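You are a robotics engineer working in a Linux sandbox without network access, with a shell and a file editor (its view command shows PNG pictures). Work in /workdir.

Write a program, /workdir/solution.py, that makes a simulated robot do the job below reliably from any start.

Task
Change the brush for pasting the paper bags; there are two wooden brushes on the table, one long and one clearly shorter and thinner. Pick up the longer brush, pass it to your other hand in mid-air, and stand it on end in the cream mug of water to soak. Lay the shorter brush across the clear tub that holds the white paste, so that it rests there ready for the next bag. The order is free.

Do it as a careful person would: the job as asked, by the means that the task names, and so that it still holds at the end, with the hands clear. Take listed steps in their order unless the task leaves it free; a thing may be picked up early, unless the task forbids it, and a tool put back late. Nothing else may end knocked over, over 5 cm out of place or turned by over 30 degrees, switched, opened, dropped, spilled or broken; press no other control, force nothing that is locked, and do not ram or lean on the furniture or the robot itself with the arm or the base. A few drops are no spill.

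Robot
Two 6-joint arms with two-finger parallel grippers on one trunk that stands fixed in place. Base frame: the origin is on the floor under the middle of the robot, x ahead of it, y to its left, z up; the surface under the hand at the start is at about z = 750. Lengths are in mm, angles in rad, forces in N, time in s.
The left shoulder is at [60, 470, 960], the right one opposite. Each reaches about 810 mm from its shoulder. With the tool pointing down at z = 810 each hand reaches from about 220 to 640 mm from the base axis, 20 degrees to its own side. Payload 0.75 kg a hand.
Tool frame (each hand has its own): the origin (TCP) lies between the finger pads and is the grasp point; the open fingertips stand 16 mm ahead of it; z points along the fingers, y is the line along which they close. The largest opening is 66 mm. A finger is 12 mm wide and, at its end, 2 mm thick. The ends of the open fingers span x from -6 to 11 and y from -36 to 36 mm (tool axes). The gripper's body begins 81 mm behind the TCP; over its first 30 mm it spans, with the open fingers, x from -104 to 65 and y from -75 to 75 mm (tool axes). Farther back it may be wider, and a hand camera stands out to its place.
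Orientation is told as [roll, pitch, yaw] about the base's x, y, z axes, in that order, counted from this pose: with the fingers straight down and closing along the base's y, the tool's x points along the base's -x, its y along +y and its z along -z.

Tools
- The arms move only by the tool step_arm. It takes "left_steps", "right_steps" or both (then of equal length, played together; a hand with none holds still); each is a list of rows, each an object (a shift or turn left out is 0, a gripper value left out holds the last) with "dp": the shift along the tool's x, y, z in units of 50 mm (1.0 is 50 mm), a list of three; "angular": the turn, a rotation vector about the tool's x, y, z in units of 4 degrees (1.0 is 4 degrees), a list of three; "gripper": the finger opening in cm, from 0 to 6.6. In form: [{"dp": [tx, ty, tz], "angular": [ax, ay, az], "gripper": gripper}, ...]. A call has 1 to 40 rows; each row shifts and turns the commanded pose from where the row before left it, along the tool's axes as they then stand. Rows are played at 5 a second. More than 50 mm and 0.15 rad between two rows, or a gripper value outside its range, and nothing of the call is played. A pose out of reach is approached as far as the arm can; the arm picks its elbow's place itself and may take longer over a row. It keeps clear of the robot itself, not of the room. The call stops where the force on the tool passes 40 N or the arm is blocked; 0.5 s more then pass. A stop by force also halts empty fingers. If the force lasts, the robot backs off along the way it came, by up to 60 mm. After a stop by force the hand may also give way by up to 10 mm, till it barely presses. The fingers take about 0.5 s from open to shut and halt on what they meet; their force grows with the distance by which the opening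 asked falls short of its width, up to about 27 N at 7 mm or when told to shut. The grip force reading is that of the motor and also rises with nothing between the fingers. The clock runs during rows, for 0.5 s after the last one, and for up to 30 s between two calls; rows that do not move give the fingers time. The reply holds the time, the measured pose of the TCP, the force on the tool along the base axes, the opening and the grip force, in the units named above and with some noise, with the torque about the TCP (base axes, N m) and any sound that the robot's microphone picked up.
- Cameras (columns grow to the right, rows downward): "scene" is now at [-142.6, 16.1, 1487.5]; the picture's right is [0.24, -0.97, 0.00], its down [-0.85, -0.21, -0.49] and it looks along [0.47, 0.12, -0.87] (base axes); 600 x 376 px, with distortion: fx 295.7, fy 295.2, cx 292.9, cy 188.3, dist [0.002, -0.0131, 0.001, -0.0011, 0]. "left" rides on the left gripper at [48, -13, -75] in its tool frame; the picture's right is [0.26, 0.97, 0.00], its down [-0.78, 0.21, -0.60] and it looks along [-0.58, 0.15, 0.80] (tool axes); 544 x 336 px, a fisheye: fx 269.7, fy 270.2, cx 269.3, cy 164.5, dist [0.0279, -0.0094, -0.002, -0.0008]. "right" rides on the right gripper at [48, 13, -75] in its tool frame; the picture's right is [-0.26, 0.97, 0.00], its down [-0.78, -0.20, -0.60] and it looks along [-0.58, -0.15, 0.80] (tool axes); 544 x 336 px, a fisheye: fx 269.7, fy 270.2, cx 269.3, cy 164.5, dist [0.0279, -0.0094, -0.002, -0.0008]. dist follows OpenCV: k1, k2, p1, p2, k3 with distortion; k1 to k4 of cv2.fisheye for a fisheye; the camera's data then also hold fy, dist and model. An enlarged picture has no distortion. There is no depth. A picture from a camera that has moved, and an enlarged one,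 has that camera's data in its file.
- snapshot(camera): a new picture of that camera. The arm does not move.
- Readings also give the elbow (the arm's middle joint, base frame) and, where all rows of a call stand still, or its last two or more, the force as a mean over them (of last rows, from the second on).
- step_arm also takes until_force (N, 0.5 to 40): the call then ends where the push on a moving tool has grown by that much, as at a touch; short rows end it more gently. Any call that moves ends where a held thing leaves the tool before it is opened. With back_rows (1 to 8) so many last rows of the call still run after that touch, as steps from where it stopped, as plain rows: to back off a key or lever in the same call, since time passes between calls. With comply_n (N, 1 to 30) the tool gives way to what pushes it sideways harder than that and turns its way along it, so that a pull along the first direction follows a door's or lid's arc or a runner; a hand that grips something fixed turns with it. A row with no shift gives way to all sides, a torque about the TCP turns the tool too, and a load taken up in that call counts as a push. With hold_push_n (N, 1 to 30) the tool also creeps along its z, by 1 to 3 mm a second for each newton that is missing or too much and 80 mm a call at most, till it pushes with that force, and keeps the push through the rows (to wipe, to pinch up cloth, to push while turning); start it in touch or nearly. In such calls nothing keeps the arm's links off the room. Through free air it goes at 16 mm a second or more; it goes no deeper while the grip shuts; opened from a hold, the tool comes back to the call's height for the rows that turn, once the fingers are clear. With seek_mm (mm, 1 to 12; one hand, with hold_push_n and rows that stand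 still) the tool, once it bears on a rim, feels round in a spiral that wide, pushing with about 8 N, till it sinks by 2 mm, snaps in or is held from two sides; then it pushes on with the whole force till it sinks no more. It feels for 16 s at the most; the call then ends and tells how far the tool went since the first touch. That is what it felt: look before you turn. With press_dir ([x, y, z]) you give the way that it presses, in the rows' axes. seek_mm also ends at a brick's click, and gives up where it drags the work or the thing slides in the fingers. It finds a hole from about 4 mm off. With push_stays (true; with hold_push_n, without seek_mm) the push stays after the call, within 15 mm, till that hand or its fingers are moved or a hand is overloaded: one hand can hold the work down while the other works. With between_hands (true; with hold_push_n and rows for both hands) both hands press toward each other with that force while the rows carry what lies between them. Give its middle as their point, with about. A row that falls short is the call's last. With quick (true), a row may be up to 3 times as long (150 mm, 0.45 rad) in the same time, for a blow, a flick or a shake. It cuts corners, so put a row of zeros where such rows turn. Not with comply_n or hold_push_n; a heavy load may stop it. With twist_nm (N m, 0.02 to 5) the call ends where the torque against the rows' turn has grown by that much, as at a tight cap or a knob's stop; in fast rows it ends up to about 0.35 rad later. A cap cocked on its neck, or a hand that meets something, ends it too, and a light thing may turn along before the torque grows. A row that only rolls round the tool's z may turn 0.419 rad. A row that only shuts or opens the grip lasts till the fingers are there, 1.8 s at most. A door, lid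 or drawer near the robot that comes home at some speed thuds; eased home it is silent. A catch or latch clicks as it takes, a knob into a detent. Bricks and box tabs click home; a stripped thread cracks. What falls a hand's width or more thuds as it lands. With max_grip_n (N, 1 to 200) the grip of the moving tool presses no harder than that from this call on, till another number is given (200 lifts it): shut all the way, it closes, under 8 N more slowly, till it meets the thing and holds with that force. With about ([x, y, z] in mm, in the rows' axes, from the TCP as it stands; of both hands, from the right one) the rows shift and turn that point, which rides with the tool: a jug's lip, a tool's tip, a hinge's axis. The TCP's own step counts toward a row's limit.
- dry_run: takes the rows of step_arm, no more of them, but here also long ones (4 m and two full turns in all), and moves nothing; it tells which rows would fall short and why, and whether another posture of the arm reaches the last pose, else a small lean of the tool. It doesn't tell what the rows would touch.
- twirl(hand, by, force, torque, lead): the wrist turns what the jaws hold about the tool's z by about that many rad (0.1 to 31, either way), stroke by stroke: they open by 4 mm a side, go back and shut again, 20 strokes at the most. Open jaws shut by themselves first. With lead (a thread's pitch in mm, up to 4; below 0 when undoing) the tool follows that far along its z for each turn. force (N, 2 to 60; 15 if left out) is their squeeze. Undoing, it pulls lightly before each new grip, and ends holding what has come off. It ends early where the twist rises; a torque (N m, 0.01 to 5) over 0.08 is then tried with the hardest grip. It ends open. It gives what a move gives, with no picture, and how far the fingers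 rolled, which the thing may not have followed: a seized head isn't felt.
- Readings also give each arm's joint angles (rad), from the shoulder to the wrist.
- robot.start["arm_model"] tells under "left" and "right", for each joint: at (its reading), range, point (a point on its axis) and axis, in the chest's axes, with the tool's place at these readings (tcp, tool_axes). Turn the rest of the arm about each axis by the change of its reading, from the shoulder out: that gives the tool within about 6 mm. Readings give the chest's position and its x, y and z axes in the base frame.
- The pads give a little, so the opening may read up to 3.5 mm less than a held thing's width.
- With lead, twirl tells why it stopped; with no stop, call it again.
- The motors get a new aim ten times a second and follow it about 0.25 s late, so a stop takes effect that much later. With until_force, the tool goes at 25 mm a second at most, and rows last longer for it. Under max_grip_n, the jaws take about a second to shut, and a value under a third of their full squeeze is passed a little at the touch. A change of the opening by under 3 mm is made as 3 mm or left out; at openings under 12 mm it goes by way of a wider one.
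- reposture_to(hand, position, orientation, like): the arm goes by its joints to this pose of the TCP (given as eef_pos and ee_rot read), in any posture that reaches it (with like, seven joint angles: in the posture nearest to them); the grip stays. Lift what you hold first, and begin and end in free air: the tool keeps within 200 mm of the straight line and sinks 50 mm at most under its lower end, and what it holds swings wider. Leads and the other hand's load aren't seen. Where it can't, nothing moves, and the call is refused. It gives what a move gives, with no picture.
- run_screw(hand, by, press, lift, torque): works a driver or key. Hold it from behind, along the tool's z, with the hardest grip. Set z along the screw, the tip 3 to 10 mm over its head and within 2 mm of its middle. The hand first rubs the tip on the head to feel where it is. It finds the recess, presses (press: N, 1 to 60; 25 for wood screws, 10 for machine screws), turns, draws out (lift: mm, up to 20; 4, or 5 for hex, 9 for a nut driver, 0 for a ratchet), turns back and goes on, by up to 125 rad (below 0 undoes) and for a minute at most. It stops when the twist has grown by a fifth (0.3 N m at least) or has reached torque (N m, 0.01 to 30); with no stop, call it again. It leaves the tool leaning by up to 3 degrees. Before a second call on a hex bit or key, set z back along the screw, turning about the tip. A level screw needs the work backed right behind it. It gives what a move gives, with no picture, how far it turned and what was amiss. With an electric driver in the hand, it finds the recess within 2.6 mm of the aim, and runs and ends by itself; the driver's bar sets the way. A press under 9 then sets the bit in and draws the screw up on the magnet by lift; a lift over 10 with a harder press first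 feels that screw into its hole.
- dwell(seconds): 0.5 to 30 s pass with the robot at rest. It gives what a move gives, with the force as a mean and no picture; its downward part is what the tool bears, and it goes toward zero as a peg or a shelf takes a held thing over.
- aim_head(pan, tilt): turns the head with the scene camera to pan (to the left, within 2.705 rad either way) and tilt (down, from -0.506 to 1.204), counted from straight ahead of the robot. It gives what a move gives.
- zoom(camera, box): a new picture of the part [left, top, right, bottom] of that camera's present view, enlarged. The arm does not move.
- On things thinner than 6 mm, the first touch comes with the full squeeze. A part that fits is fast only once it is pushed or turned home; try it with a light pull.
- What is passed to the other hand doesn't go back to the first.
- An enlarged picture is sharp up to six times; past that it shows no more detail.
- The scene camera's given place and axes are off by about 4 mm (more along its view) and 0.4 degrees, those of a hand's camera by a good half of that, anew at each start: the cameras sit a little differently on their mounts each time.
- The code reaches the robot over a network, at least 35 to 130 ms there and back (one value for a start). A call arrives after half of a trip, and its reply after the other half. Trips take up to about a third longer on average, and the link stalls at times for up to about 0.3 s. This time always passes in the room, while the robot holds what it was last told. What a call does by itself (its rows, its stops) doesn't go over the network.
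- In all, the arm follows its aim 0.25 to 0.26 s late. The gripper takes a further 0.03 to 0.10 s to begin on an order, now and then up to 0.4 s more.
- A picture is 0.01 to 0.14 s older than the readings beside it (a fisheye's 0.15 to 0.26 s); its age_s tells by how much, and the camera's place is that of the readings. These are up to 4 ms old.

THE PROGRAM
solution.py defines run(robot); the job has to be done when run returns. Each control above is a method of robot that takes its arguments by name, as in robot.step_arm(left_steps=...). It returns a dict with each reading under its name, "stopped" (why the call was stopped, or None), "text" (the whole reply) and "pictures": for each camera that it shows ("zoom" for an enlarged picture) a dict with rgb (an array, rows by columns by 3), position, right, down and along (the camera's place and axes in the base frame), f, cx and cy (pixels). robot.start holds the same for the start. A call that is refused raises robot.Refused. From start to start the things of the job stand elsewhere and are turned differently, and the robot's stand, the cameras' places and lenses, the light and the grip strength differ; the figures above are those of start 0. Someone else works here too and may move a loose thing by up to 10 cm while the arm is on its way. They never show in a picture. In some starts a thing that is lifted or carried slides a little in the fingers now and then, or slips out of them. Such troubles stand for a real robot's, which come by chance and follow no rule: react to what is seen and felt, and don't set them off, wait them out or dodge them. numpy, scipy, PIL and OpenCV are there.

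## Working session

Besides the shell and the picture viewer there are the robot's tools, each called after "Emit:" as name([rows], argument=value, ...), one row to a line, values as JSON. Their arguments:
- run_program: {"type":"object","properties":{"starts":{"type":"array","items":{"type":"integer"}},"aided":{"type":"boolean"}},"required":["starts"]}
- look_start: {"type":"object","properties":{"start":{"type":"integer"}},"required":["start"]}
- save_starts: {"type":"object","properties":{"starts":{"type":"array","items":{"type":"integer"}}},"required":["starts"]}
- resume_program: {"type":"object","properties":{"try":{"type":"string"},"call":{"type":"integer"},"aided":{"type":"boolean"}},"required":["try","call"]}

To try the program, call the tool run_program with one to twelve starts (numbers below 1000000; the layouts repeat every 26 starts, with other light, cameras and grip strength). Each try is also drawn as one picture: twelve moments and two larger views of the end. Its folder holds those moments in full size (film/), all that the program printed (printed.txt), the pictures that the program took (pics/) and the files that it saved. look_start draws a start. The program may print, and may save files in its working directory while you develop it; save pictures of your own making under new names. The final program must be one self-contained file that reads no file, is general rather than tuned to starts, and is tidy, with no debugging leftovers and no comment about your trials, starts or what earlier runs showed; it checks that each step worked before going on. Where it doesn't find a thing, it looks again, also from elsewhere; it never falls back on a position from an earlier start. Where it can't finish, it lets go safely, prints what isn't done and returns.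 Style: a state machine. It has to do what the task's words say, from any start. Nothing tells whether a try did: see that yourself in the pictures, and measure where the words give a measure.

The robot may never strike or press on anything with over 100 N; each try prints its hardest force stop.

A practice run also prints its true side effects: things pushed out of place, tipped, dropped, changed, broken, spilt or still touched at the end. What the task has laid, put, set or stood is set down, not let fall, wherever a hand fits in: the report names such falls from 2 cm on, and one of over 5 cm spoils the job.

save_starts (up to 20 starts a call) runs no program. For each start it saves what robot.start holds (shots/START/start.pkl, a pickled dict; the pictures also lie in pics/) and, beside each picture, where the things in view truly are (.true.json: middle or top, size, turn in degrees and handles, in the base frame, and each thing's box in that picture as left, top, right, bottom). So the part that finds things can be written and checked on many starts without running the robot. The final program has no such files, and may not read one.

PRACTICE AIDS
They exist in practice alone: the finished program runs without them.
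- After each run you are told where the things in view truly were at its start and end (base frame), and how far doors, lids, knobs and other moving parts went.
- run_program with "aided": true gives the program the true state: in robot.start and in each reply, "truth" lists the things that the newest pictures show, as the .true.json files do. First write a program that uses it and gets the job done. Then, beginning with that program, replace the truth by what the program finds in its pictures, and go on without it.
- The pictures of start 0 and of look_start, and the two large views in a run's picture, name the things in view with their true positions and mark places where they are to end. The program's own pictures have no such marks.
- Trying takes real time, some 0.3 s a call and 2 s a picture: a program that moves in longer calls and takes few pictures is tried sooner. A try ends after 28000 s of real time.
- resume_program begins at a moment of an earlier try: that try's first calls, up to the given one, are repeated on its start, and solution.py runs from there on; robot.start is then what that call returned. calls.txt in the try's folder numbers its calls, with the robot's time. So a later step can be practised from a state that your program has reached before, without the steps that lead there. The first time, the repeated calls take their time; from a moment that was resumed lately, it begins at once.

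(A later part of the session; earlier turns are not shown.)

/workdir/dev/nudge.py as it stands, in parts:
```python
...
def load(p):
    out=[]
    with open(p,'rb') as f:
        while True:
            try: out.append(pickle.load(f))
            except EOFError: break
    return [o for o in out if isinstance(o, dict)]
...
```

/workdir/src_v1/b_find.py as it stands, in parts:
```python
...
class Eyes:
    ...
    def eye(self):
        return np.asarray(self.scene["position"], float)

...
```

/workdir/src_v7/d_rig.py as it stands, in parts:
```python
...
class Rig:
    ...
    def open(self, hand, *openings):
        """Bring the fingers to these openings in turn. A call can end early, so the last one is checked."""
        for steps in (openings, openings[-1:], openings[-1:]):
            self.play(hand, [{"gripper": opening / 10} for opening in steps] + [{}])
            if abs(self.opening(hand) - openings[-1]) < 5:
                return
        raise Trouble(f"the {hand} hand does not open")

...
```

```bash
cd /workdir && cp solution_final_v3.py solution.py; for r in runs/055_*; do echo "=== $r"; sed -n '/STATE pick_long/,/STATE pass_on/p;/STATE lay_narrow/,$p' $r/dbg.txt | grep -v "pic#\|measure\|share\|tub score\|handle 1\|standing\|  mug \|  long \|  tub " | sed 's/ q\[.*\] F/ F/' | cut -c1-190; done
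```

```text
=== runs/055_start149
STATE pick_long t6 cpu2
  plan left cost 1.0+0.0 s 45 z [ 0.  0. -1.]
      t12 l n2 p[ 341.2  468.4 1077.3] F[ 5  0 -1] w37.9 g0.0 
      t16 l n17 p[308.3  54.8 891.2] F[-8 14  1] w37.9 g0.1 
        NOW brush [364 163 811] 64.0 [805.0, 818.0] e tub [379 163 778] -81.0 [750.0, 806.0] paste [374 177 769]  794.0
      t18 l n5 p[307.   46.4 874.9] F[ 2 -2  5] w37.9 g0.0 
        NOW brush [364 163 811] 64.0 [805.0, 818.0] e tub [379 163 778] -81.0 [750.0, 806.0] paste [374 177 769]  794.0
  standoff 65.0 error [-2.8  0.7 -0.1] moved [ 2.  -0.2  4. ]
      t20 l n6 p[306.3  47.4 838.2] F[ 3 -4  5] w37.9 g0.1 
        NOW brush [364 163 811] 64.0 [805.0, 818.0] e tub [379 163 778] -81.0 [750.0, 806.0] paste [374 177 769]  794.0
  standoff 28.0 error [-2.3 -1.4 -2.1] moved [ 3.  -0.8  6.2]
      t21 l n5 p[309.7  48.5 811.7] F[-1  2  4] w37.9 g0.1 
        NOW brush [364 163 811] 64.0 [805.0, 818.0] e tub [379 163 778] -81.0 [750.0, 806.0] paste [374 177 769]  794.0
  standoff 0 error [0.4 0.9 2.2] moved [ 3.2 -0.8  3.5]
      t23 l n2 p[309.2  48.5 811.3] F[-1  0  5] w5.5 g24.8 
        NOW brush [364 163 812] 64.0 [804.0, 819.0] e tub [379 164 778] -81.0 [750.0, 806.0] paste [375 176 769]  794.0
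      t26 l n12 p[307.4  54.  886.4] F[ 0  0 -9] w5.5 g25.5 
        NOW brush [363 167 890] 64.0 [878.0, 903.0] e tub [378 164 778] -81.0 [750.0, 806.0] paste [376 174 770]  794.0
STATE pass_on t26 cpu4
STATE lay_narrow t130 cpu10
  plan cost 1.0 s 137 grip [136.8  -0.   13.8] [-1.  0. -0.]
      t135 l n22 p[375.2 161.7 919.4] F[ 13 -12   0] w8.4 g25.3 
        NOW brush [368 157 906] 14.0 [899.0, 913.0] e tub [378 164 778] -81.0 [750.0, 806.0] paste [376 174 770]  794.0
  lay change [0.5 1.4 2.8] [1.4 5.  5.5]
      t139 l n8 p[380.1 164.8 865.6] F[ 1 -2  6] w8.4 g25.2 
        NOW brush [373 161 852] 9.0 [839.0, 865.0] e tub [378 164 778] -81.0 [750.0, 806.0] paste [376 174 770]  794.0
      t140 l n5 p[374.8 169.1 848.6] F[0 0 4] w8.4 g25.0 
        NOW brush [367 166 835] 8.0 [819.0, 852.0] e tub [378 164 778] -81.0 [750.0, 806.0] paste [376 174 770]  794.0
      t144 l n8 p[376.3 166.8 824.6] F[ 4 -1  5] w8.4 g24.9 
        NOW brush [369 163 811] 9.0 [804.0, 819.0] e tub [379 164 778] -81.0 [750.0, 806.0] paste [378 173 770]  795.0
  lay error [0.9 0.2 0.6]
      t146 l n6 p[374.9 166.6 823.2] F[ 2 -1  6] w24.4 g0.0 
        NOW brush [368 165 810] 9.0 [805.0, 815.0] e tub [379 164 778] -81.0 [750.0, 806.0] paste [379 171 770]  796.0
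      t149 l n10 p[372.4 169.2 880.3] F[ 0  1 -8] w24.4 g0.1 
        NOW brush [368 165 810] 9.0 [805.0, 815.0] e tub [379 164 778] -81.0 [750.0, 806.0] paste [379 171 770]  796.0
STATE survey t149 cpu11
      t152 l n13 p[ 339.8  471.2 1086. ] F[12  0  4] w24.4 g0.2 
  PASTE ([379.0, 171.0, 770.0], 796.0)
  narrow mid[362.1 165.7 811. ] yaw9.4 el0.0 TRUE [368.0, 165.0, 810.0] yaw9.0 el0 foot805.0
=== runs/055_start177
STATE pick_long t6 cpu3
  plan left cost 1.0+0.1 s 45 z [ 0.  0. -1.]
      t12 l n2 p[ 342.1  470.1 1078.7] F[11  1  7] w38.1 g0.0 
      t16 l n16 p[359.4  58.8 889. ] F[-9 14  0] w38.1 g0.0 
        NOW brush [414 163 811] 64.0 [805.0, 818.0] e tub [429 164 778] -81.0 [750.0, 806.0] paste [424 177 769]  794.0
      t18 l n5 p[361.3  51.1 873.8] F[-5  8  3] w38.1 g0.0 
        NOW brush [414 163 811] 64.0 [805.0, 818.0] e tub [429 164 778] -81.0 [750.0, 806.0] paste [424 177 769]  794.0
  standoff 65.0 error [ 2.1 -1.6 -2. ] moved [ 1.5 -5.   4.8]
      t20 l n6 p[363.1  44.7 840.8] F[ 3 -5  5] w38.1 g0.0 
        NOW brush [414 163 811] 64.0 [805.0, 818.0] e tub [429 164 778] -81.0 [750.0, 806.0] paste [424 177 769]  794.0
      t21 l n4 p[361.1  47.6 837.1] F[ 2 -4  3] w38.1 g0.1 
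        NOW brush [414 163 811] 64.0 [805.0, 818.0] e tub [429 164 778] -81.0 [750.0, 806.0] paste [424 177 769]  794.0
  standoff 28.0 error [-1.1 -0.2 -2.8] moved [ 1.4 -5.   5.9]
      t23 l n5 p[361.8  50.2 813.8] F[ 4 -4  5] w38.1 g0.1 
        NOW brush [414 163 811] 64.0 [805.0, 818.0] e tub [429 164 778] -81.0 [750.0, 806.0] paste [424 177 769]  794.0
  standoff 0 error [ 1.5 -0.2  3. ] moved [ 0.9 -4.8  4.8]
      t24 l n2 p[361.4  50.6 812.4] F[ 3 -4  5] w6.8 g33.2 
        NOW brush [416 162 812] 64.0 [804.0, 819.0] e tub [429 164 778] -81.0 [750.0, 806.0] paste [425 176 769]  794.0
      t28 l n12 p[358.5  54.  885.3] F[-2  3 -9] w6.5 g33.2 
        NOW brush [414 166 887] 63.0 [876.0, 897.0] e tub [429 164 778] -81.0 [750.0, 806.0] paste [425 175 769]  794.0
STATE pass_on t28 cpu5
STATE lay_narrow t125 cpu14
  plan cost 1.3 s 130 grip [-129.2   -0.    19.1] [ 1.  -0.  -0.1]
      t130 l n21 p[421.7 166.9 931. ] F[-15  12  -4] w8.4 g32.5 
        NOW brush [408 164 921] 10.0 [903.0, 939.0] e tub [429 164 778] -81.0 [750.0, 806.0] paste [425 175 769]  794.0
      t132 l n5 p[422.6 169.2 915. ] F[-13  10  -1] w8.4 g32.9 
        NOW brush [409 166 905] 9.0 [886.0, 924.0] e tub [429 164 778] -81.0 [750.0, 806.0] paste [425 175 769]  794.0
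  lay change [ 1.2 -3.   2.4] [-0.1 -5.   0.3]
      t136 l n8 p[424.1 163.8 851.2] F[ 0 -1  5] w8.4 g33.6 
        NOW brush [410 161 842] 9.0 [815.0, 870.0] e tub [429 164 778] -81.0 [750.0, 806.0] paste [425 175 769]  794.0
      t137 l n4 p[424.4 164.5 848.1] F[ 1 -2  5] w8.4 g33.1 
        NOW brush [410 161 839] 9.0 [811.0, 868.0] e tub [429 164 778] -81.0 [750.0, 806.0] paste [425 175 769]  794.0
      t141 l n9 p[423.2 166.  824.1] F[ 4 -2  5] w8.4 g33.1 
        NOW brush [409 163 813] 9.0 [802.0, 824.0] e tub [429 164 778] -81.0 [750.0, 806.0] paste [426 174 770]  794.0
  lay error [0.1 0.5 1.2]
      t144 l n6 p[423.  166.2 823.9] F[-6  6 -1] w24.6 g0.0 
        NOW brush [409 162 810] 9.0 [805.0, 815.0] e tub [429 164 778] -81.0 [750.0, 806.0] paste [429 171 770]  797.0
      t147 l n10 p[419.  168.9 875.8] F[-2  2 -8] w24.6 g0.2 
        NOW brush [409 162 810] 9.0 [805.0, 815.0] e tub [429 164 778] -81.0 [750.0, 806.0] paste [430 171 770]  797.0
STATE survey t147 cpu15
      t153 l n26 p[ 340.7  472.4 1083.4] F[13 -1  5] w24.6 g0.1 
  PASTE ([430.0, 171.0, 770.0], 797.0)
  narrow mid[407.  166.7 811. ] yaw9.6 el0.0 TRUE [409.0, 162.0, 810.0] yaw9.0 el0 foot805.0
=== runs/055_start217
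STATE pick_long t6 cpu3
  plan left cost 10.7+0.0 s 45 z [ 0.  -0.9 -0.5]
      t12 l n2 p[ 340.8  472.2 1074. ] F[6 1 2] w37.8 g0.1 
      t17 l n23 p[ 292.5 -140.7  847.6] F[-4 11  6] w37.8 g0.0 
        NOW brush [ 408 -178  811] 19.0 [805.0, 818.0] e tub [ 419 -187  778] -126.0 [750.0, 806.0] paste [ 425 -175  769]  794.0
      t18 l n5 p[ 289.9 -163.5  838.1] F[-6 17  7] w37.8 g0.1 
        NOW brush [ 408 -178  811] 19.0 [805.0, 818.0] e tub [ 419 -187  778] -126.0 [750.0, 806.0] paste [ 425 -175  769]  794.0
  standoff 65.0 error [-8.8 -6.4  4.2] moved [ 9.4 -7.2  0.5]
      t20 l n6 p[ 301.  -201.1  820.4] F[-7 18  9] w37.8 g0.0 
        NOW brush [ 408 -178  811] 19.0 [805.0, 818.0] e tub [ 419 -187  778] -126.0 [750.0, 806.0] paste [ 425 -175  769]  794.0
  standoff 28.0 error [  4.5  -1.6 -11.9] moved [5.8 2.6 6.3]
      t22 l n4 p[ 295.  -191.   804.4] F[ 10 -20 -13] w37.8 g0.4 
        NOW brush [ 412 -216  812] -6.0 [801.0, 823.0] e tub [ 419 -187  778] -126.0 [750.0, 806.0] paste [ 425 -175  769]  794.0
      t23 l n5 p[ 295.5 -191.7  828.8] F[ 10 -20 -12] w37.8 g0.2 
        NOW brush [ 412 -216  812] -6.0 [801.0, 823.0] e tub [ 419 -187  778] -126.0 [750.0, 806.0] paste [ 425 -175  769]  794.0
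  standoff 28.0 error [ -4.2   8.2 -11. ] moved [ 6.7 16.9  4.2]
      t26 l n8 p[ 297.  -178.1  827. ] F[  9 -20 -11] w37.8 g0.0 
        NOW brush [ 412 -216  812] -6.0 [801.0, 823.0] e tub [ 419 -187  778] -126.0 [750.0, 806.0] paste [ 425 -175  769]  794.0
  standoff 28.0 error [-1.   0.1 -3.1] moved [ 7.  19.4  6.3]
      t27 l n5 p[ 303.1 -200.   840.6] F[-8 18  7] w37.8 g0.0 
        NOW brush [ 413 -216  812] -1.0 [801.0, 823.0] e tub [ 419 -187  778] -126.0 [750.0, 806.0] paste [ 425 -175  769]  794.0
      t29 l n5 p[ 297.3 -200.2  813.8] F[-7 17  9] w37.8 g0.1 
        NOW brush [ 413 -216  812] -1.0 [801.0, 823.0] e tub [ 419 -187  778] -126.0 [750.0, 806.0] paste [ 425 -175  769]  794.0
  standoff 0 error [-1.3 -6.3 10.4] moved [7.4 6.9 5.8]
      t30 l n4 p[ 300.9 -212.   814.4] F[-10  19  10] w37.8 g0.0 
        NOW brush [ 413 -216  812] -1.0 [801.0, 823.0] e tub [ 419 -187  778] -126.0 [750.0, 806.0] paste [ 425 -175  769]  794.0
  standoff 0 error [ 2.1 -0.4 -0.6] moved [7.4 7.5 6.5]
      t32 l n2 p[ 300.4 -213.   814.5] F[-4 12  7] w5.5 g33.1 
        NOW brush [ 412 -217  812] -1.0 [800.0, 824.0] e tub [ 419 -187  778] -126.0 [750.0, 806.0] paste [ 425 -176  769]  794.0
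      t34 l n11 p[ 295.3 -177.4  866.3] F[  8 -21 -11] w5.5 g32.6 
        NOW brush [ 408 -181  863] -1.0 [853.0, 873.0] e tub [ 419 -187  778] -126.0 [750.0, 806.0] paste [ 425 -178  770]  794.0
STATE pass_on t34 cpu5
STATE lay_narrow t124 cpu12
  plan cost 1.2 s 138 grip [137.6  -0.   17.4] [-1.   0.  -0.1]
      t128 r n20 p[ 424.  -180.1  927.5] F[-15 -10  -2] w8.6 g33.4 
        NOW brush [ 420 -175  915] -30.0 [908.0, 921.0] e tub [ 419 -187  778] -126.0 [750.0, 806.0] paste [ 424 -183  770]  797.0
      t130 r n4 p[ 424.5 -181.5  917.2] F[0 0 5] w8.6 g32.8 
        NOW brush [ 420 -177  904] -31.0 [897.0, 911.0] e tub [ 419 -187  778] -126.0 [750.0, 806.0] paste [ 424 -183  770]  797.0
  lay change [-5.8 -0.9  1.6] [-0.4  5.   5.9]
      t134 r n8 p[ 418.1 -182.1  845.3] F[3 2 6] w8.6 g33.2 
        NOW brush [ 412 -177  832] -36.0 [819.0, 845.0] e tub [ 419 -187  778] -126.0 [750.0, 806.0] paste [ 424 -183  770]  797.0
      t138 r n9 p[ 418.6 -183.6  822.2] F[2 2 8] w8.6 g32.7 
        NOW brush [ 413 -178  809] -36.0 [804.0, 814.0] e tub [ 419 -187  777] -126.0 [749.0, 805.0] paste [ 424 -185  771]  799.0
  lay error [1.2 0.3 2.2]
      t140 r n6 p[ 417.4 -184.7  818.8] F[-4 -3  3] w24.6 g0.0 
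        NOW brush [ 413 -178  810] -36.0 [805.0, 815.0] e tub [ 419 -187  778] -126.0 [750.0, 806.0] paste [ 422 -190  772]  803.0
      t142 r n10 p[ 412.6 -188.3  874.3] F[ 0  1 -9] w24.6 g0.1 
        NOW brush [ 410 -180  810] -35.0 [805.0, 815.0] e tub [ 419 -187  778] -126.0 [750.0, 806.0] paste [ 420 -193  772]  805.0
STATE survey t142 cpu13
      t147 r n21 p[ 341.3 -472.4 1085.6] F[14  0  8] w24.6 g0.2 
  PASTE ([420.0, -193.0, 772.0], 805.0)
  narrow mid[ 412.7 -175.8  811. ] yaw-35.0 el0.0 TRUE [410.0, -180.0, 810.0] yaw-35.0 el0 foot805.0
=== runs/055_start3023
STATE pick_long t6 cpu2
  plan left cost 2.9+0.0 s 45 z [ 0.3 -0.5 -0.8]
      t12 l n2 p[ 341.9  470.3 1073. ] F[7 0 0] w38.2 g0.0 
      t17 l n20 p[380.3 -60.2 879.6] F[-11  18   2] w38.2 g0.0 
        NOW brush [464  13 811] 64.0 [805.0, 818.0] e tub [479  13 778] -81.0 [750.0, 806.0] paste [474  27 769]  794.0
      t18 l n5 p[385.8 -75.9 860.8] F[-11  18   2] w38.2 g0.0 
        NOW brush [464  13 811] 64.0 [805.0, 818.0] e tub [479  13 778] -81.0 [750.0, 806.0] paste [474  27 769]  794.0
  PASTE ([474.0, 27.0, 769.0], 794.0)
  standoff 65.0 error [ 3.2  0.3 -2.8] moved [-4.7 -2.8  3.5]
      t20 l n6 p[397.9 -93.8 833.6] F[-12  21   2] w38.2 g0.1 
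        NOW brush [464  13 811] 64.0 [805.0, 818.0] e tub [479  13 778] -81.0 [750.0, 806.0] paste [474  27 769]  794.0
  standoff 28.0 error [ 2.3  1.5 -3.6] moved [-6.2 -2.1  6.3]
      t22 l n5 p[ 405.5 -106.3  813.3] F[-14  23   3] w38.2 g0.0 
        NOW brush [464  13 811] 64.0 [805.0, 818.0] e tub [479  13 778] -81.0 [750.0, 806.0] paste [474  27 769]  794.0
  standoff 0 error [0.2 1.9 1.8] moved [-5.4 -2.4  3.9]
      t23 l n2 p[ 404.7 -106.7  813.3] F[-10  19   4] w5.8 g33.0 
        NOW brush [465  12 812] 64.0 [805.0, 819.0] e tub [479  13 778] -81.0 [750.0, 806.0] paste [474  27 769]  794.0
      t26 l n11 p[392.1 -87.8 876.6] F[ 11 -20  -4] w5.8 g32.8 
        NOW brush [452  31 878] 64.0 [867.0, 889.0] e tub [479  14 778] -81.0 [750.0, 806.0] paste [475  26 769]  794.0
STATE pass_on t26 cpu4
STATE lay_narrow t124 cpu12
  plan cost 2.7 s 136 grip [131.4   0.  -21.8] [-1.  -0.   0.2]
      t128 l n18 p[469.   34.4 938.5] F[-18  19  -4] w8.3 g33.4 
        NOW brush [470  33 924] 11.0 [915.0, 934.0] e tub [479  14 778] -81.0 [750.0, 806.0] paste [475  26 769]  794.0
      t129 l n5 p[472.8  36.1 916.8] F[-12  14   1] w8.3 g33.3 
        NOW brush [473  35 903] 12.0 [893.0, 912.0] e tub [479  14 778] -81.0 [750.0, 806.0] paste [475  26 769]  794.0
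  lay change [-2.  -2.6  3.6] [0.3 5.3 0.3]
      t133 l n8 p[470.1  27.7 852.8] F[ 2 -4  7] w8.3 g33.1 
        NOW brush [469  27 839] 9.0 [826.0, 853.0] e tub [479  14 778] -81.0 [750.0, 806.0] paste [475  26 769]  794.0
      t134 l n4 p[469.5  32.5 847.3] F[ 4 -6  4] w8.3 g32.6 
        NOW brush [468  32 834] 10.0 [819.0, 848.0] e tub [479  14 778] -81.0 [750.0, 806.0] paste [475  26 769]  794.0
      t138 l n8 p[469.4  32.8 828.5] F[ 3 -4  6] w8.3 g33.2 
        NOW brush [469  32 815] 10.0 [801.0, 829.0] e tub [479  14 778] -81.0 [750.0, 806.0] paste [475  26 769]  794.0
  lay error [0.3 0.8 3.8]
      t141 l n6 p[469.1  33.1 828.6] F[-2  2  0] w24.5 g0.0 
        NOW brush [468  31 810] 10.0 [805.0, 816.0] e tub [479  14 778] -81.0 [750.0, 806.0] paste [475  26 769]  794.0
      t143 l n9 p[465.5  35.9 867.4] F[-1 -1 -9] w24.5 g0.0 
        NOW brush [468  31 810] 10.0 [805.0, 816.0] e tub [479  14 778] -81.0 [750.0, 806.0] paste [475  26 769]  794.0
STATE survey t143 cpu13
      t147 l n18 p[ 341.   474.1 1081. ] F[15 -1  5] w24.5 g0.2 
  narrow mid[467.3  30.9 811. ] yaw9.6 el0.0 TRUE [468.0, 31.0, 810.0] yaw10.0 el0 foot805.0
```

```bash
cd /workdir && cat > dev/laystats.py <<'EOF'
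import sys, glob, pickle, re, numpy as np
from scipy.spatial.transform import Rotation
np.set_printoptions(precision=1, suppress=True, linewidth=200)
first=int(sys.argv[1]); rows=[]
for f in sorted(glob.glob('/workdir/runs/*/log.pkl')):
    run=f.split('/')[-2]
    if int(run[:3])<first: continue
    L=[]
    with open(f,'rb') as h:
        while True:
            try: e=pickle.load(h)
            except EOFError: break
            if isinstance(e,dict): L.append(e)
    P=[e for e in L if e['tag']=='lay_narrow' and e['held']][-2:]
    if len(P)<2: continue
    out=[]
    for e in P:
        (h,(k,g)),=e['held'].items(); r=e['reading']
        T=np.eye(4); T[:3,:3]=Rotation.from_euler('xyz',r[h+'_ee_rot']).as_matrix()@np.diag([-1,1,-1]); T[:3,3]=r[h+'_eef_pos']
        B=T@g; t=[t for t in e['truth'] if t['name']=='narrow brush']
        if not t: break
        t=t[0]; ext=t['foot_top_z'][1]-t['foot_top_z'][0]
        out.append((np.degrees(np.arcsin(B[2,0])), np.degrees(np.arcsin(max(ext-8,0)/248)), t['centre'][2]-(B[2,3]+124*B[2,0]), h, B[:2,0], g[0,0], -g[0,3]/g[0,0], T[:3,2]))
    if len(out)<2: continue
    (m1,u1,dz1,h,d,side,s,tz),(m2,u2,dz2,*_)=out
    best=min(((abs((b*u2-m2)-(a*u1-m1)),b*u2-m2) for a in(-1,1) for b in(-1,1)))
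    txt=open(f.replace('log.pkl','dbg.txt')).read()
    ps=[np.array(eval(x)) for x in re.findall(r'PASTE \(\[(.*?)\]',txt)]
    le=re.findall(r'lay error \[(.*?)\]',txt)
    print(f'{run:16s} {h[0]} side {side:+.0f} s {s:.0f} dir {d} model {m1:5.1f} {m2:5.1f} true|{u1:4.1f} {u2:4.1f}| slope err {best[1]:5.1f} dz {dz1:5.1f} {dz2:5.1f} layerr {[x.split()[-1] for x in le]} paste {[round(np.linalg.norm(p-ps[0])) for p in ps[1:]]}')
    rows.append((best[1],dz2,side))
r=np.array(rows); print(len(r),'slope err',r[:,0].mean().round(1),r[:,0].std().round(1),np.percentile(r[:,0],[0,5,50,95,100]),'dz',r[:,1].mean().round(1),r[:,1].std().round(1),np.percentile(r[:,1],[0,5,50,95,100]))
EOF
python3 dev/laystats.py 30
```

```text
030_start131     l side +1 s 126 dir [1.  0.2] model  -0.5  -5.3 true| 1.6  0.7| slope err   4.6 dz  -2.7  -4.8 layerr ['2.'] paste []
030_start132     l side -1 s 137 dir [1.  0.2] model  -0.3  -4.9 true| 1.4  5.8| slope err  -0.9 dz   1.7   0.7 layerr ['1.5'] paste []
030_start135     l side -1 s 135 dir [1.  0.2] model  -0.6  -5.0 true| 2.8  4.2| slope err   0.8 dz   1.0  -0.9 layerr ['0.1'] paste []
030_start136     l side -1 s 130 dir [1.  0.2] model   0.0  -4.9 true| 5.8  6.0| slope err  -1.2 dz   0.6  -0.1 layerr ['1.5'] paste []
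030_start137     l side -1 s 140 dir [1.  0.2] model  -0.1  -4.9 true| 1.6  0.7| slope err   4.2 dz  -5.8  -7.2 layerr ['1.6'] paste []
030_start140     l side -1 s 139 dir [1.  0.2] model  -1.1  -4.7 true| 2.5  2.1| slope err   2.6 dz  -1.6  -3.0 layerr ['0.1'] paste []
030_start141     l side -1 s 141 dir [1.  0.2] model   0.5  -5.1 true| 4.9  3.5| slope err   1.6 dz  -0.7  -3.6 layerr ['0.3'] paste []
030_start143     l side +1 s 129 dir [1.  0.1] model  -0.1  -4.7 true| 4.9  2.3| slope err   7.0 dz  -4.7  -6.3 layerr ['4.1'] paste []
030_start144     l side -1 s 125 dir [1.  0.2] model  -0.2  -5.4 true| 2.1  0.9| slope err   4.5 dz  -3.2  -3.4 layerr ['-0.1'] paste []
030_start145     r side -1 s 144 dir [-1.  0.] model  -0.2  -5.2 true| 9.8  6.9| slope err  12.1 dz   3.1   0.1 layerr ['1.3'] paste []
030_start148     l side +1 s 152 dir [-1.  -0.2] model   1.1  -4.8 true| 2.1  7.4| slope err  -2.6 dz   1.1   0.3 layerr ['-0.4'] paste []
030_start149     l side -1 s 138 dir [1.  0.2] model  -1.3  -4.9 true| 2.3  1.2| slope err   3.8 dz  -3.8  -5.8 layerr ['2.'] paste []
031_start156     l side -1 s 131 dir [1.  0.2] model   0.2  -4.8 true| 1.4  5.6| slope err  -0.8 dz   0.9   1.5 layerr ['-0.'] paste []
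031_start160     l side -1 s 170 dir [1.  0.2] model  -1.2  -4.7 true| 9.5 12.8| slope err  -8.1 dz   6.3   5.6 layerr ['3.9'] paste []
031_start165     r side -1 s 138 dir [ 0.8 -0.6] model  -0.2  -4.8 true| 1.8  0.7| slope err   4.1 dz  -4.4  -7.3 layerr ['1.8'] paste []
031_start168     l side -1 s 134 dir [1.  0.2] model  -0.9  -4.7 true| 4.4  8.1| slope err  -3.4 dz   7.1   6.1 layerr ['2.3'] paste []
031_start172     l side +1 s 144 dir [0.9 0.3] model  -1.5  -4.7 true| 4.6  6.5| slope err  -1.8 dz   2.2   0.1 layerr ['3.4'] paste []
031_start173     l side -1 s 141 dir [0.9 0.3] model   0.5  -4.9 true| 2.1  6.5| slope err  -1.6 dz  -1.0  -1.6 layerr ['3.1'] paste []
031_start176     l side -1 s 141 dir [0.9 0.3] model   0.3  -5.0 true|11.4  5.3| slope err  10.3 dz   0.7  -1.1 layerr ['1.6'] paste []
031_start177     l side -1 s 70 dir [1.  0.1] model   0.8  -5.1 true| 3.0  8.3| slope err  -3.2 dz  -3.0   8.4 layerr ['2.4', '0.3', '0.4'] paste []
031_start178     l side -1 s 138 dir [1.  0.2] model  -0.2  -4.6 true| 0.5  0.7| slope err   3.9 dz  -6.0  -6.9 layerr ['2.3'] paste []
031_start179     l side -1 s 140 dir [1.  0.2] model  -1.0  -5.1 true| 1.8  1.2| slope err   4.0 dz  -6.4  -7.9 layerr ['3.5'] paste []
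031_start181     l side -1 s 139 dir [1.  0.2] model   0.2  -5.0 true| 1.4  1.6| slope err   3.4 dz  -2.4  -4.3 layerr ['1.'] paste []
031_start185     l side +1 s 123 dir [0.6 0.8] model  -0.6  -5.0 true| 8.3  1.4| slope err   6.4 dz  -2.9  -3.4 layerr ['1.6'] paste []
035_start144     l side -1 s 137 dir [1.  0.2] model   0.1  -4.5 true| 4.6  2.8| slope err   1.7 dz  -3.5  -5.9 layerr ['1.9'] paste [8, 9]
035_start149     l side -1 s 139 dir [1.  0.1] model  -0.4  -4.7 true| 2.3  3.5| slope err   1.3 dz  -4.0  -6.2 layerr ['0.4'] paste [9, 14]
035_start160     l side -1 s 157 dir [1.  0.2] model  -0.5  -5.0 true|11.6 16.2| slope err -11.1 dz   5.8   5.1 layerr ['1.'] paste []
035_start176     l side -1 s 142 dir [0.9 0.3] model   0.3  -5.0 true| 7.9 13.1| slope err  -8.1 dz   0.5  -1.2 layerr ['1.7'] paste [1]
035_start177     l side +1 s 129 dir [ 1. -0.] model  -0.1  -5.1 true| 5.8 10.7| slope err  -5.6 dz  -1.7  -0.4 layerr ['-0.9'] paste [1, 22]
035_start185     l side +1 s 116 dir [0.4 0.9] model  -0.2  -5.1 true|11.2 15.9| slope err -10.8 dz  -3.6  -2.5 layerr ['2.7'] paste []
037_start210     l side -1 s 139 dir [1.  0.2] model  -0.2  -4.9 true| 0.7  5.6| slope err  -0.7 dz  -2.8  -3.7 layerr ['0.7'] paste [2, 9]
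037_start211     l side +1 s 135 dir [-0.6 -0.8] model   0.7  -5.2 true|17.8 11.6| slope err  16.8 dz   1.1  -0.1 layerr ['-0.4'] paste []
037_start214     l side -1 s 139 dir [1.  0.2] model   0.0  -5.5 true| 4.9 10.2| slope err  -4.7 dz  -0.3  -0.4 layerr ['6.1'] paste [1, 8]
037_start217     r side -1 s 138 dir [ 0.8 -0.6] model  -0.2  -5.2 true| 2.1  3.9| slope err   1.2 dz  -5.0  -7.0 layerr ['2.7'] paste [7, 13]
037_start219     l side -1 s 142 dir [0.9 0.3] model  -0.1  -4.6 true| 7.2 11.6| slope err  -7.1 dz  -5.1  -6.8 layerr ['1.'] paste [1, 5]
037_start221     l side +1 s 131 dir [0.9 0.3] model  -0.1  -4.6 true| 3.7  8.3| slope err  -3.7 dz  -5.6  -4.7 layerr ['2.6'] paste []
037_start222     l side -1 s 143 dir [1.  0.2] model   0.3  -5.0 true| 4.4  2.5| slope err   2.5 dz  -1.7  -3.0 layerr ['1.'] paste [3]
037_start227     l side -1 s 135 dir [ 1.  -0.1] model  -0.5  -4.5 true| 2.1  3.0| slope err   1.5 dz  -3.2  -3.0 layerr ['0.8'] paste [3, 12]
037_start228     l side +1 s 130 dir [1.  0.2] model  -0.6  -5.2 true| 4.6  9.3| slope err  -4.1 dz   3.6   3.7 layerr ['4.1'] paste [1]
037_start229     l side +1 s 131 dir [ 1. -0.] model  -0.1  -5.0 true| 2.5  7.4| slope err  -2.4 dz   1.0   1.4 layerr ['2.1'] paste [3, 4]
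037_start232     l side -1 s 138 dir [-1.  0.] model  -0.6  -4.9 true| 7.4 11.6| slope err  -6.7 dz  -1.5  -2.5 layerr ['2.1'] paste []
037_start233     l side +1 s 133 dir [1.  0.2] model  -0.1  -4.8 true| 3.7  8.1| slope err  -3.3 dz   0.5   1.0 layerr ['1.2'] paste [7, 9]
038_start234     l side -1 s 131 dir [1.  0.2] model   0.2  -5.0 true| 2.3  7.2| slope err  -2.2 dz   2.9   3.4 layerr ['9.2', '-1.4'] paste [8]
038_start235     l side +1 s 126 dir [1.  0.2] model  -0.9  -5.0 true| 8.1  4.2| slope err   9.2 dz  -5.9  -6.7 layerr ['3.2'] paste [1]
038_start238     r side -1 s 130 dir [ 0.9 -0.4] model   0.4  -5.1 true| 3.0  8.6| slope err  -3.4 dz  -0.8  -2.0 layerr ['3.5'] paste []
038_start239     l side -1 s 138 dir [1.  0.2] model  -1.1  -5.3 true| 4.2  8.3| slope err  -3.0 dz  -1.3  -2.3 layerr ['2.3'] paste []
038_start241     l side -1 s 137 dir [1.  0.2] model  -0.0  -4.9 true| 1.6  5.3| slope err  -0.4 dz  -0.6  -1.5 layerr ['0.7'] paste [1]
038_start242     l side -1 s 137 dir [1.  0.2] model  -0.5  -4.8 true| 1.4  5.6| slope err  -0.8 dz  -2.7  -3.7 layerr ['-1.4'] paste []
038_start246     l side -1 s 136 dir [1.  0.2] model  -1.0  -5.1 true| 4.2  7.9| slope err  -2.8 dz  -0.7  -1.9 layerr ['2.7'] paste []
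038_start260     l side -1 s 132 dir [1.  0.2] model   0.0  -4.8 true| 2.5  7.4| slope err  -2.6 dz   0.5   0.9 layerr ['1.5'] paste [8]
041_start1023    r side -1 s 139 dir [ 0.8 -0.6] model   0.0  -4.7 true| 3.0  3.0| slope err   1.7 dz  -2.3  -3.6 layerr ['0.5'] paste [1, 4]
041_start1030    l side -1 s 140 dir [0.8 0.6] model  -1.3  -5.0 true|11.4 15.0| slope err -10.0 dz   3.1   1.5 layerr ['3.2'] paste []
043_start1038    l side -1 s 139 dir [-1.  0.] model  -0.0  -4.7 true| 6.7 11.4| slope err  -6.7 dz  -0.9  -2.3 layerr ['20.7', '2.8'] paste []
044_start1017    l side +1 s 118 dir [0.6 0.8] model  -0.5  -5.0 true|10.5 15.2| slope err -10.2 dz  -2.4  -1.6 layerr ['1.5'] paste []
044_start1023    r side -1 s 138 dir [ 0.8 -0.6] model  -0.3  -4.8 true| 2.1  3.5| slope err   1.3 dz  -1.7  -3.8 layerr ['2.7'] paste [5, 7]
044_start246     l side -1 s 138 dir [1.  0.2] model  -0.9  -5.0 true| 4.2  7.9| slope err  -2.8 dz  -0.7  -1.9 layerr ['1.7'] paste []
047_start2005    l side +1 s 136 dir [-0.5 -0.8] model   0.9  -4.9 true| 6.0  2.5| slope err   7.5 dz  -1.1  -2.0 layerr ['0.7'] paste []
047_start2017    l side -1 s 107 dir [ 1. -0.] model  -0.5  -5.1 true| 4.4  2.5| slope err   2.6 dz  -2.8  -4.2 layerr ['8.3', '2.'] paste [1]
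048_start2002    l side -1 s 113 dir [1.  0.2] model  -0.2  -5.2 true| 2.1  7.2| slope err  -2.0 dz   1.4   1.0 layerr ['1.1'] paste [3]
048_start2005    l side +1 s 132 dir [0.5 0.8] model  -1.4  -4.9 true| 8.1 11.6| slope err  -6.7 dz  -6.6  -5.8 layerr ['1.5'] paste []
048_start2011    r side -1 s 140 dir [ 0.8 -0.6] model  -0.4  -5.1 true| 2.1  3.7| slope err   1.4 dz  -5.2  -8.1 layerr ['1.9'] paste [7]
048_start2014    l side -1 s 135 dir [1.  0.2] model  -1.3  -4.8 true| 4.9  8.1| slope err  -3.3 dz   1.4  -0.1 layerr ['2.'] paste []
048_start2017    l side -1 s 109 dir [ 1. -0.] model  -0.2  -5.1 true| 4.6  2.5| slope err   2.5 dz  -3.5  -4.4 layerr ['8.6', '0.9'] paste [1]
048_start2021    l side -1 s 137 dir [1.  0.2] model  -0.2  -4.9 true| 2.1  4.6| slope err   0.2 dz  -2.7  -3.5 layerr ['1.4'] paste [1, 8]
055_start149     l side -1 s 137 dir [1.  0.2] model  -0.6  -4.9 true| 1.6  5.6| slope err  -0.6 dz  -3.0  -4.3 layerr ['0.6'] paste [4, 8]
055_start177     l side +1 s 130 dir [1.  0.2] model  -0.2  -4.8 true| 6.9 11.6| slope err  -6.8 dz  -0.1   0.2 layerr ['1.2'] paste [2, 9]
055_start217     r side -1 s 138 dir [ 0.8 -0.6] model  -0.1  -4.6 true| 1.4  4.2| slope err   0.4 dz  -5.5  -6.7 layerr ['2.2'] paste [8, 19]
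055_start3023    l side -1 s 136 dir [1.  0.2] model   0.1  -5.0 true| 2.5  5.1| slope err  -0.1 dz  -3.3  -4.6 layerr ['3.8'] paste [1]
68 slope err -0.5 5.3 [-11.1  -9.3  -0.7   8.6  16.8] dz -2.2 3.5 [-8.1 -7.1 -2.4  4.6  8.4]
```

```bash
cd /workdir && cat > dev/laystats2.py <<'EOF'
import sys, glob, pickle, re, numpy as np
from scipy.spatial.transform import Rotation
np.set_printoptions(precision=1, suppress=True, linewidth=200)
def tcp(r,h):
    T=np.eye(4); T[:3,:3]=Rotation.from_euler('xyz',r[h+'_ee_rot']).as_matrix()@np.diag([-1,1,-1]); T[:3,3]=r[h+'_eef_pos']; return T
first=int(sys.argv[1]); rows=[]
for f in sorted(glob.glob('/workdir/runs/*/log.pkl')):
    run=f.split('/')[-2]
    if int(run[:3])<first: continue
    L=[]
    with open(f,'rb') as h:
        while True:
            try: e=pickle.load(h)
            except EOFError: break
            if isinstance(e,dict): L.append(e)
    P=[e for e in L if e['tag']=='lay_narrow' and e['held']][-2:]
    K=[e for e in L if e['tag']=='pick_narrow'][-1:]
    if len(P)<2: continue
    out=[]
    for e in P:
        (h,(k,g)),=e['held'].items(); T=tcp(e['reading'],h)
        B=T@g; t=[t for t in e['truth'] if t['name']=='narrow brush']
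        if not t: break
        t=t[0]; ext=t['foot_top_z'][1]-t['foot_top_z'][0]
        out.append((np.degrees(np.arcsin(B[2,0])), np.degrees(np.arcsin(max(ext-8,0)/248)), t['centre'][2]-(B[2,3]+124*B[2,0])))
    if len(out)<2: continue
    tk=[t for t in K[0]['truth'] if t['name']=='narrow brush']
    if not tk or tk[0]['centre'][2]>760: continue
    (m1,u1,dz1),(m2,u2,dz2)=out
    err=min(((abs((b*u2-m2)-(a*u1-m1)),b*u2-m2) for a in(-1,1) for b in(-1,1)))[1]
    T0=tcp(K[0]['reading'],h); B0=T0@g; s=-g[0,3]/g[0,0]
    le=re.findall(r'lay error \[(.*?)\]',open(f.replace('log.pkl','dbg.txt')).read())
    dzs=dz2+(135-124)*np.tan(np.radians(err))
    rows.append((err,dzs,np.degrees(np.arcsin(B0[2,0])),B0[2,3]+135*B0[2,0]-754.8,float(le[-1].split()[-1]),s,T0[2,3],np.sign(g[0,0])))
r=np.array(rows); print(len(r))
err,dz,sl0,z0,le,s,tz,side=r.T
st=lambda n,v: print(f'{n:26s} mean {v.mean():5.1f} sd {v.std():4.1f}',np.percentile(v,[0,5,50,95,100]))
st('slope err',err); st('slope at pick',sl0); st('err if level at pick',err+sl0); st('half',err+sl0/2)
st('dz',dz); st('z at pick',z0); st('dz if on table at pick',dz+z0); st('half',dz+z0/2); st('lay error',le)
for a,b,c,d,e in sorted(zip(err,sl0,err+sl0,s,side),key=lambda x:-abs(x[2]))[:12]: print('  err %.0f pick %.0f alt %.0f s %.0f side %.0f'%(a,b,c,d,e))
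for name,E,D in (('now',err,dz),('alt',err+sl0,dz+z0)):
    for h in (3,5,7,9,11):
        mid=h+le+D-D.mean(); low=mid-1.05*np.abs(E)
        print(name,'true mean gap',round(mid.mean(),1),'touch',(low<0).mean().round(2),'press>2',(low<-2).mean().round(2),'max drop',mid.max().round())
EOF
python3 dev/laystats2.py 30
```

```text
67
slope err                  mean  -0.4 sd  5.4 [-11.1  -9.4  -0.7   8.7  16.8]
slope at pick              mean   2.0 sd  3.4 [-7.9 -1.9  1.2  9.3 11.5]
err if level at pick       mean   1.6 sd  5.7 [-10.8  -4.3   1.    9.3  23.6]
half                       mean   0.6 sd  5.2 [-10.8  -6.6   0.2  10.1  17.9]
dz                         mean  -2.4 sd  3.1 [-8.2 -7.  -2.7  3.   5.5]
z at pick                  mean   1.5 sd  3.8 [-9.3 -5.9  2.   7.   9.7]
dz if on table at pick     mean  -0.9 sd  2.2 [-6.5 -4.5 -0.8  2.8  3.3]
half                       mean  -1.7 sd  1.9 [-5.9 -4.3 -1.8  2.   3.5]
lay error                  mean   1.7 sd  1.4 [-1.4 -0.4  1.6  3.9  6.1]
  err 12 pick 11 alt 24 s 144 side -1
  err 10 pick 10 alt 20 s 141 side -1
  err 9 pick 4 alt 13 s 126 side 1
  err -11 pick 0 alt -11 s 116 side 1
  err -10 pick -0 alt -10 s 118 side 1
  err 2 pick 8 alt 9 s 141 side -1
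  err 5 pick 4 alt 9 s 126 side 1
  err 17 pick -8 alt 9 s 135 side 1
  err -7 pick -2 alt -8 s 132 side 1
  err 7 pick 1 alt 8 s 129 side 1
  err 4 pick 3 alt 7 s 138 side -1
  err 6 pick -0 alt 6 s 123 side 1
now true mean gap 4.7 touch 0.48 press>2 0.3 max drop 13.0
now true mean gap 6.7 touch 0.3 press>2 0.1 max drop 15.0
now true mean gap 8.7 touch 0.1 press>2 0.07 max drop 17.0
now true mean gap 10.7 touch 0.07 press>2 0.03 max drop 19.0
now true mean gap 12.7 touch 0.03 press>2 0.0 max drop 21.0
alt true mean gap 4.7 touch 0.37 press>2 0.22 max drop 11.0
alt true mean gap 6.7 touch 0.22 press>2 0.15 max drop 13.0
alt true mean gap 8.7 touch 0.15 press>2 0.1 max drop 15.0
alt true mean gap 10.7 touch 0.1 press>2 0.04 max drop 17.0
alt true mean gap 12.7 touch 0.04 press>2 0.03 max drop 19.0
```

```bash
cd /workdir && md5sum solution.py solution_final_v3.py && grep -n "def lay_narrow" -A 110 src/e_job.py
```

```text
0d6c4ccfaec2b9449697a8abf3d86a83  solution.py
0d6c4ccfaec2b9449697a8abf3d86a83  solution_final_v3.py
412:    def lay_narrow(self):
413-        rig, (hand,) = self.rig, self.rig.held
414-        grip, tried = rig.held[hand][1], self.tried[self.lay_narrow]
415-        plan = plan_lay(hand, self.tried[self.pick_narrow][-1], grip, self.tub, self.obstacles(), tried)
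416-        dbg(f"  plan cost {plan.cost:.1f} s {held_at(grip):.0f} grip {place(grip)} {axis_of(grip)}")  #DBG
417-        if self.needs_relay(plan):
418-            return self.put_down
419-        if not np.isfinite(plan.cost):
420-            raise Trouble("the tub is out of reach")
421-        tried.append(plan.pose)
422-        self.travel(hand, raised(plan.pose, LOOK_HEIGHT))
423-        rig.settle(hand, raised(plan.pose, LOOK_HEIGHT), 8.0)
424-        target = raised(sloped(plan.pose @ grip, held_at(grip), -5 * DEG), 3)  # the far side of the rim is met first
425-        pose = motion_onto(self.see_tub(hand), target, held_at(grip)) @ rig.pose(hand)
426-        dbg(f"  lay change {place(pose) - place(plan.pose)} {np.degrees(twist(plan.pose, pose))}")  #DBG
427-        self.way_out = hand, raised(pose, 75)
428-        rig.settle(hand, raised(pose, 25))
429-        if not lies_across(self.tub, raised(sloped(self.see_tub(hand), held_at(grip), 0), -25)):
430-            raise Trouble("the narrow brush is not in place over the tub")
431-        for _ in range(2):  # no fine corrections here: a held brush that bears on the rim stirs the paste
432-            rig.move(hand, pose, 5.0)
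433-            dbg(f"  lay error {place(rig.pose(hand)) - place(pose)}")  #DBG
434-            if rig.pose(hand)[2, 3] < pose[2, 3] + 8:
435-                break
436-        else:
437-            raise Trouble("the narrow brush does not come down on the tub")
438-        self.set_down = True
439-        rig.release(hand, NARROW_OPENING)
440-        self.withdraw()
441-        return self.survey
442-
443-    def put_down(self):
444-        """Lay the held brush on a bare part of the table."""
445-        rig, (hand,) = self.rig, self.rig.held
446-        (kind, grip), spot = rig.held[hand], self.work_spot()
447-        self.park(hand)
448-        view = self.eyes.close_up(around(spot, 400, (TABLE,)))
449-        plan = plan_put_down(hand, kind, grip, view, spot, self.obstacles())
450-        dbg(f"  plan cost {plan.cost:.1f}", dbg_brush(plan.pose @ grip, kind))  #DBG
451-        if not np.isfinite(plan.cost):
452-            raise Trouble(f"there is no free place for the {kind.name}")
453-        self.travel(hand, backed_off(plan.pose))
454-        self.way_out = hand, backed_off(plan.pose, HOVER + 15)
455-        rig.settle(hand, backed_off(plan.pose, NEAR), 6.0)
456-        rig.touch_down(hand, plan.pose)
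457-        rig.release(hand, NARROW_OPENING)
458-        self.withdraw()
459-        return self.survey
460-
461-    def recover(self):
462-        """Get clear of things, keeping hold of what is still held, and look again."""
463-        rig = self.rig
464-        if self.way_out and self.way_out[0] not in rig.held and rig.opening(self.way_out[0]) < NARROW_OPENING:
465-            rig.open(self.way_out[0], NARROW_OPENING)
466-        self.withdraw()
467-        return self.survey
468-
469-    def give_up(self):
470-        """Put down what is held, and park the arms."""
471-        self.withdraw()
472-        if self.rig.held:
473-            self.put_down()
474-        for hand in HANDS:
475-            self.park(hand)
476-        return None
477-
478-
479-def run(robot):
480-    Job(robot).run()
```

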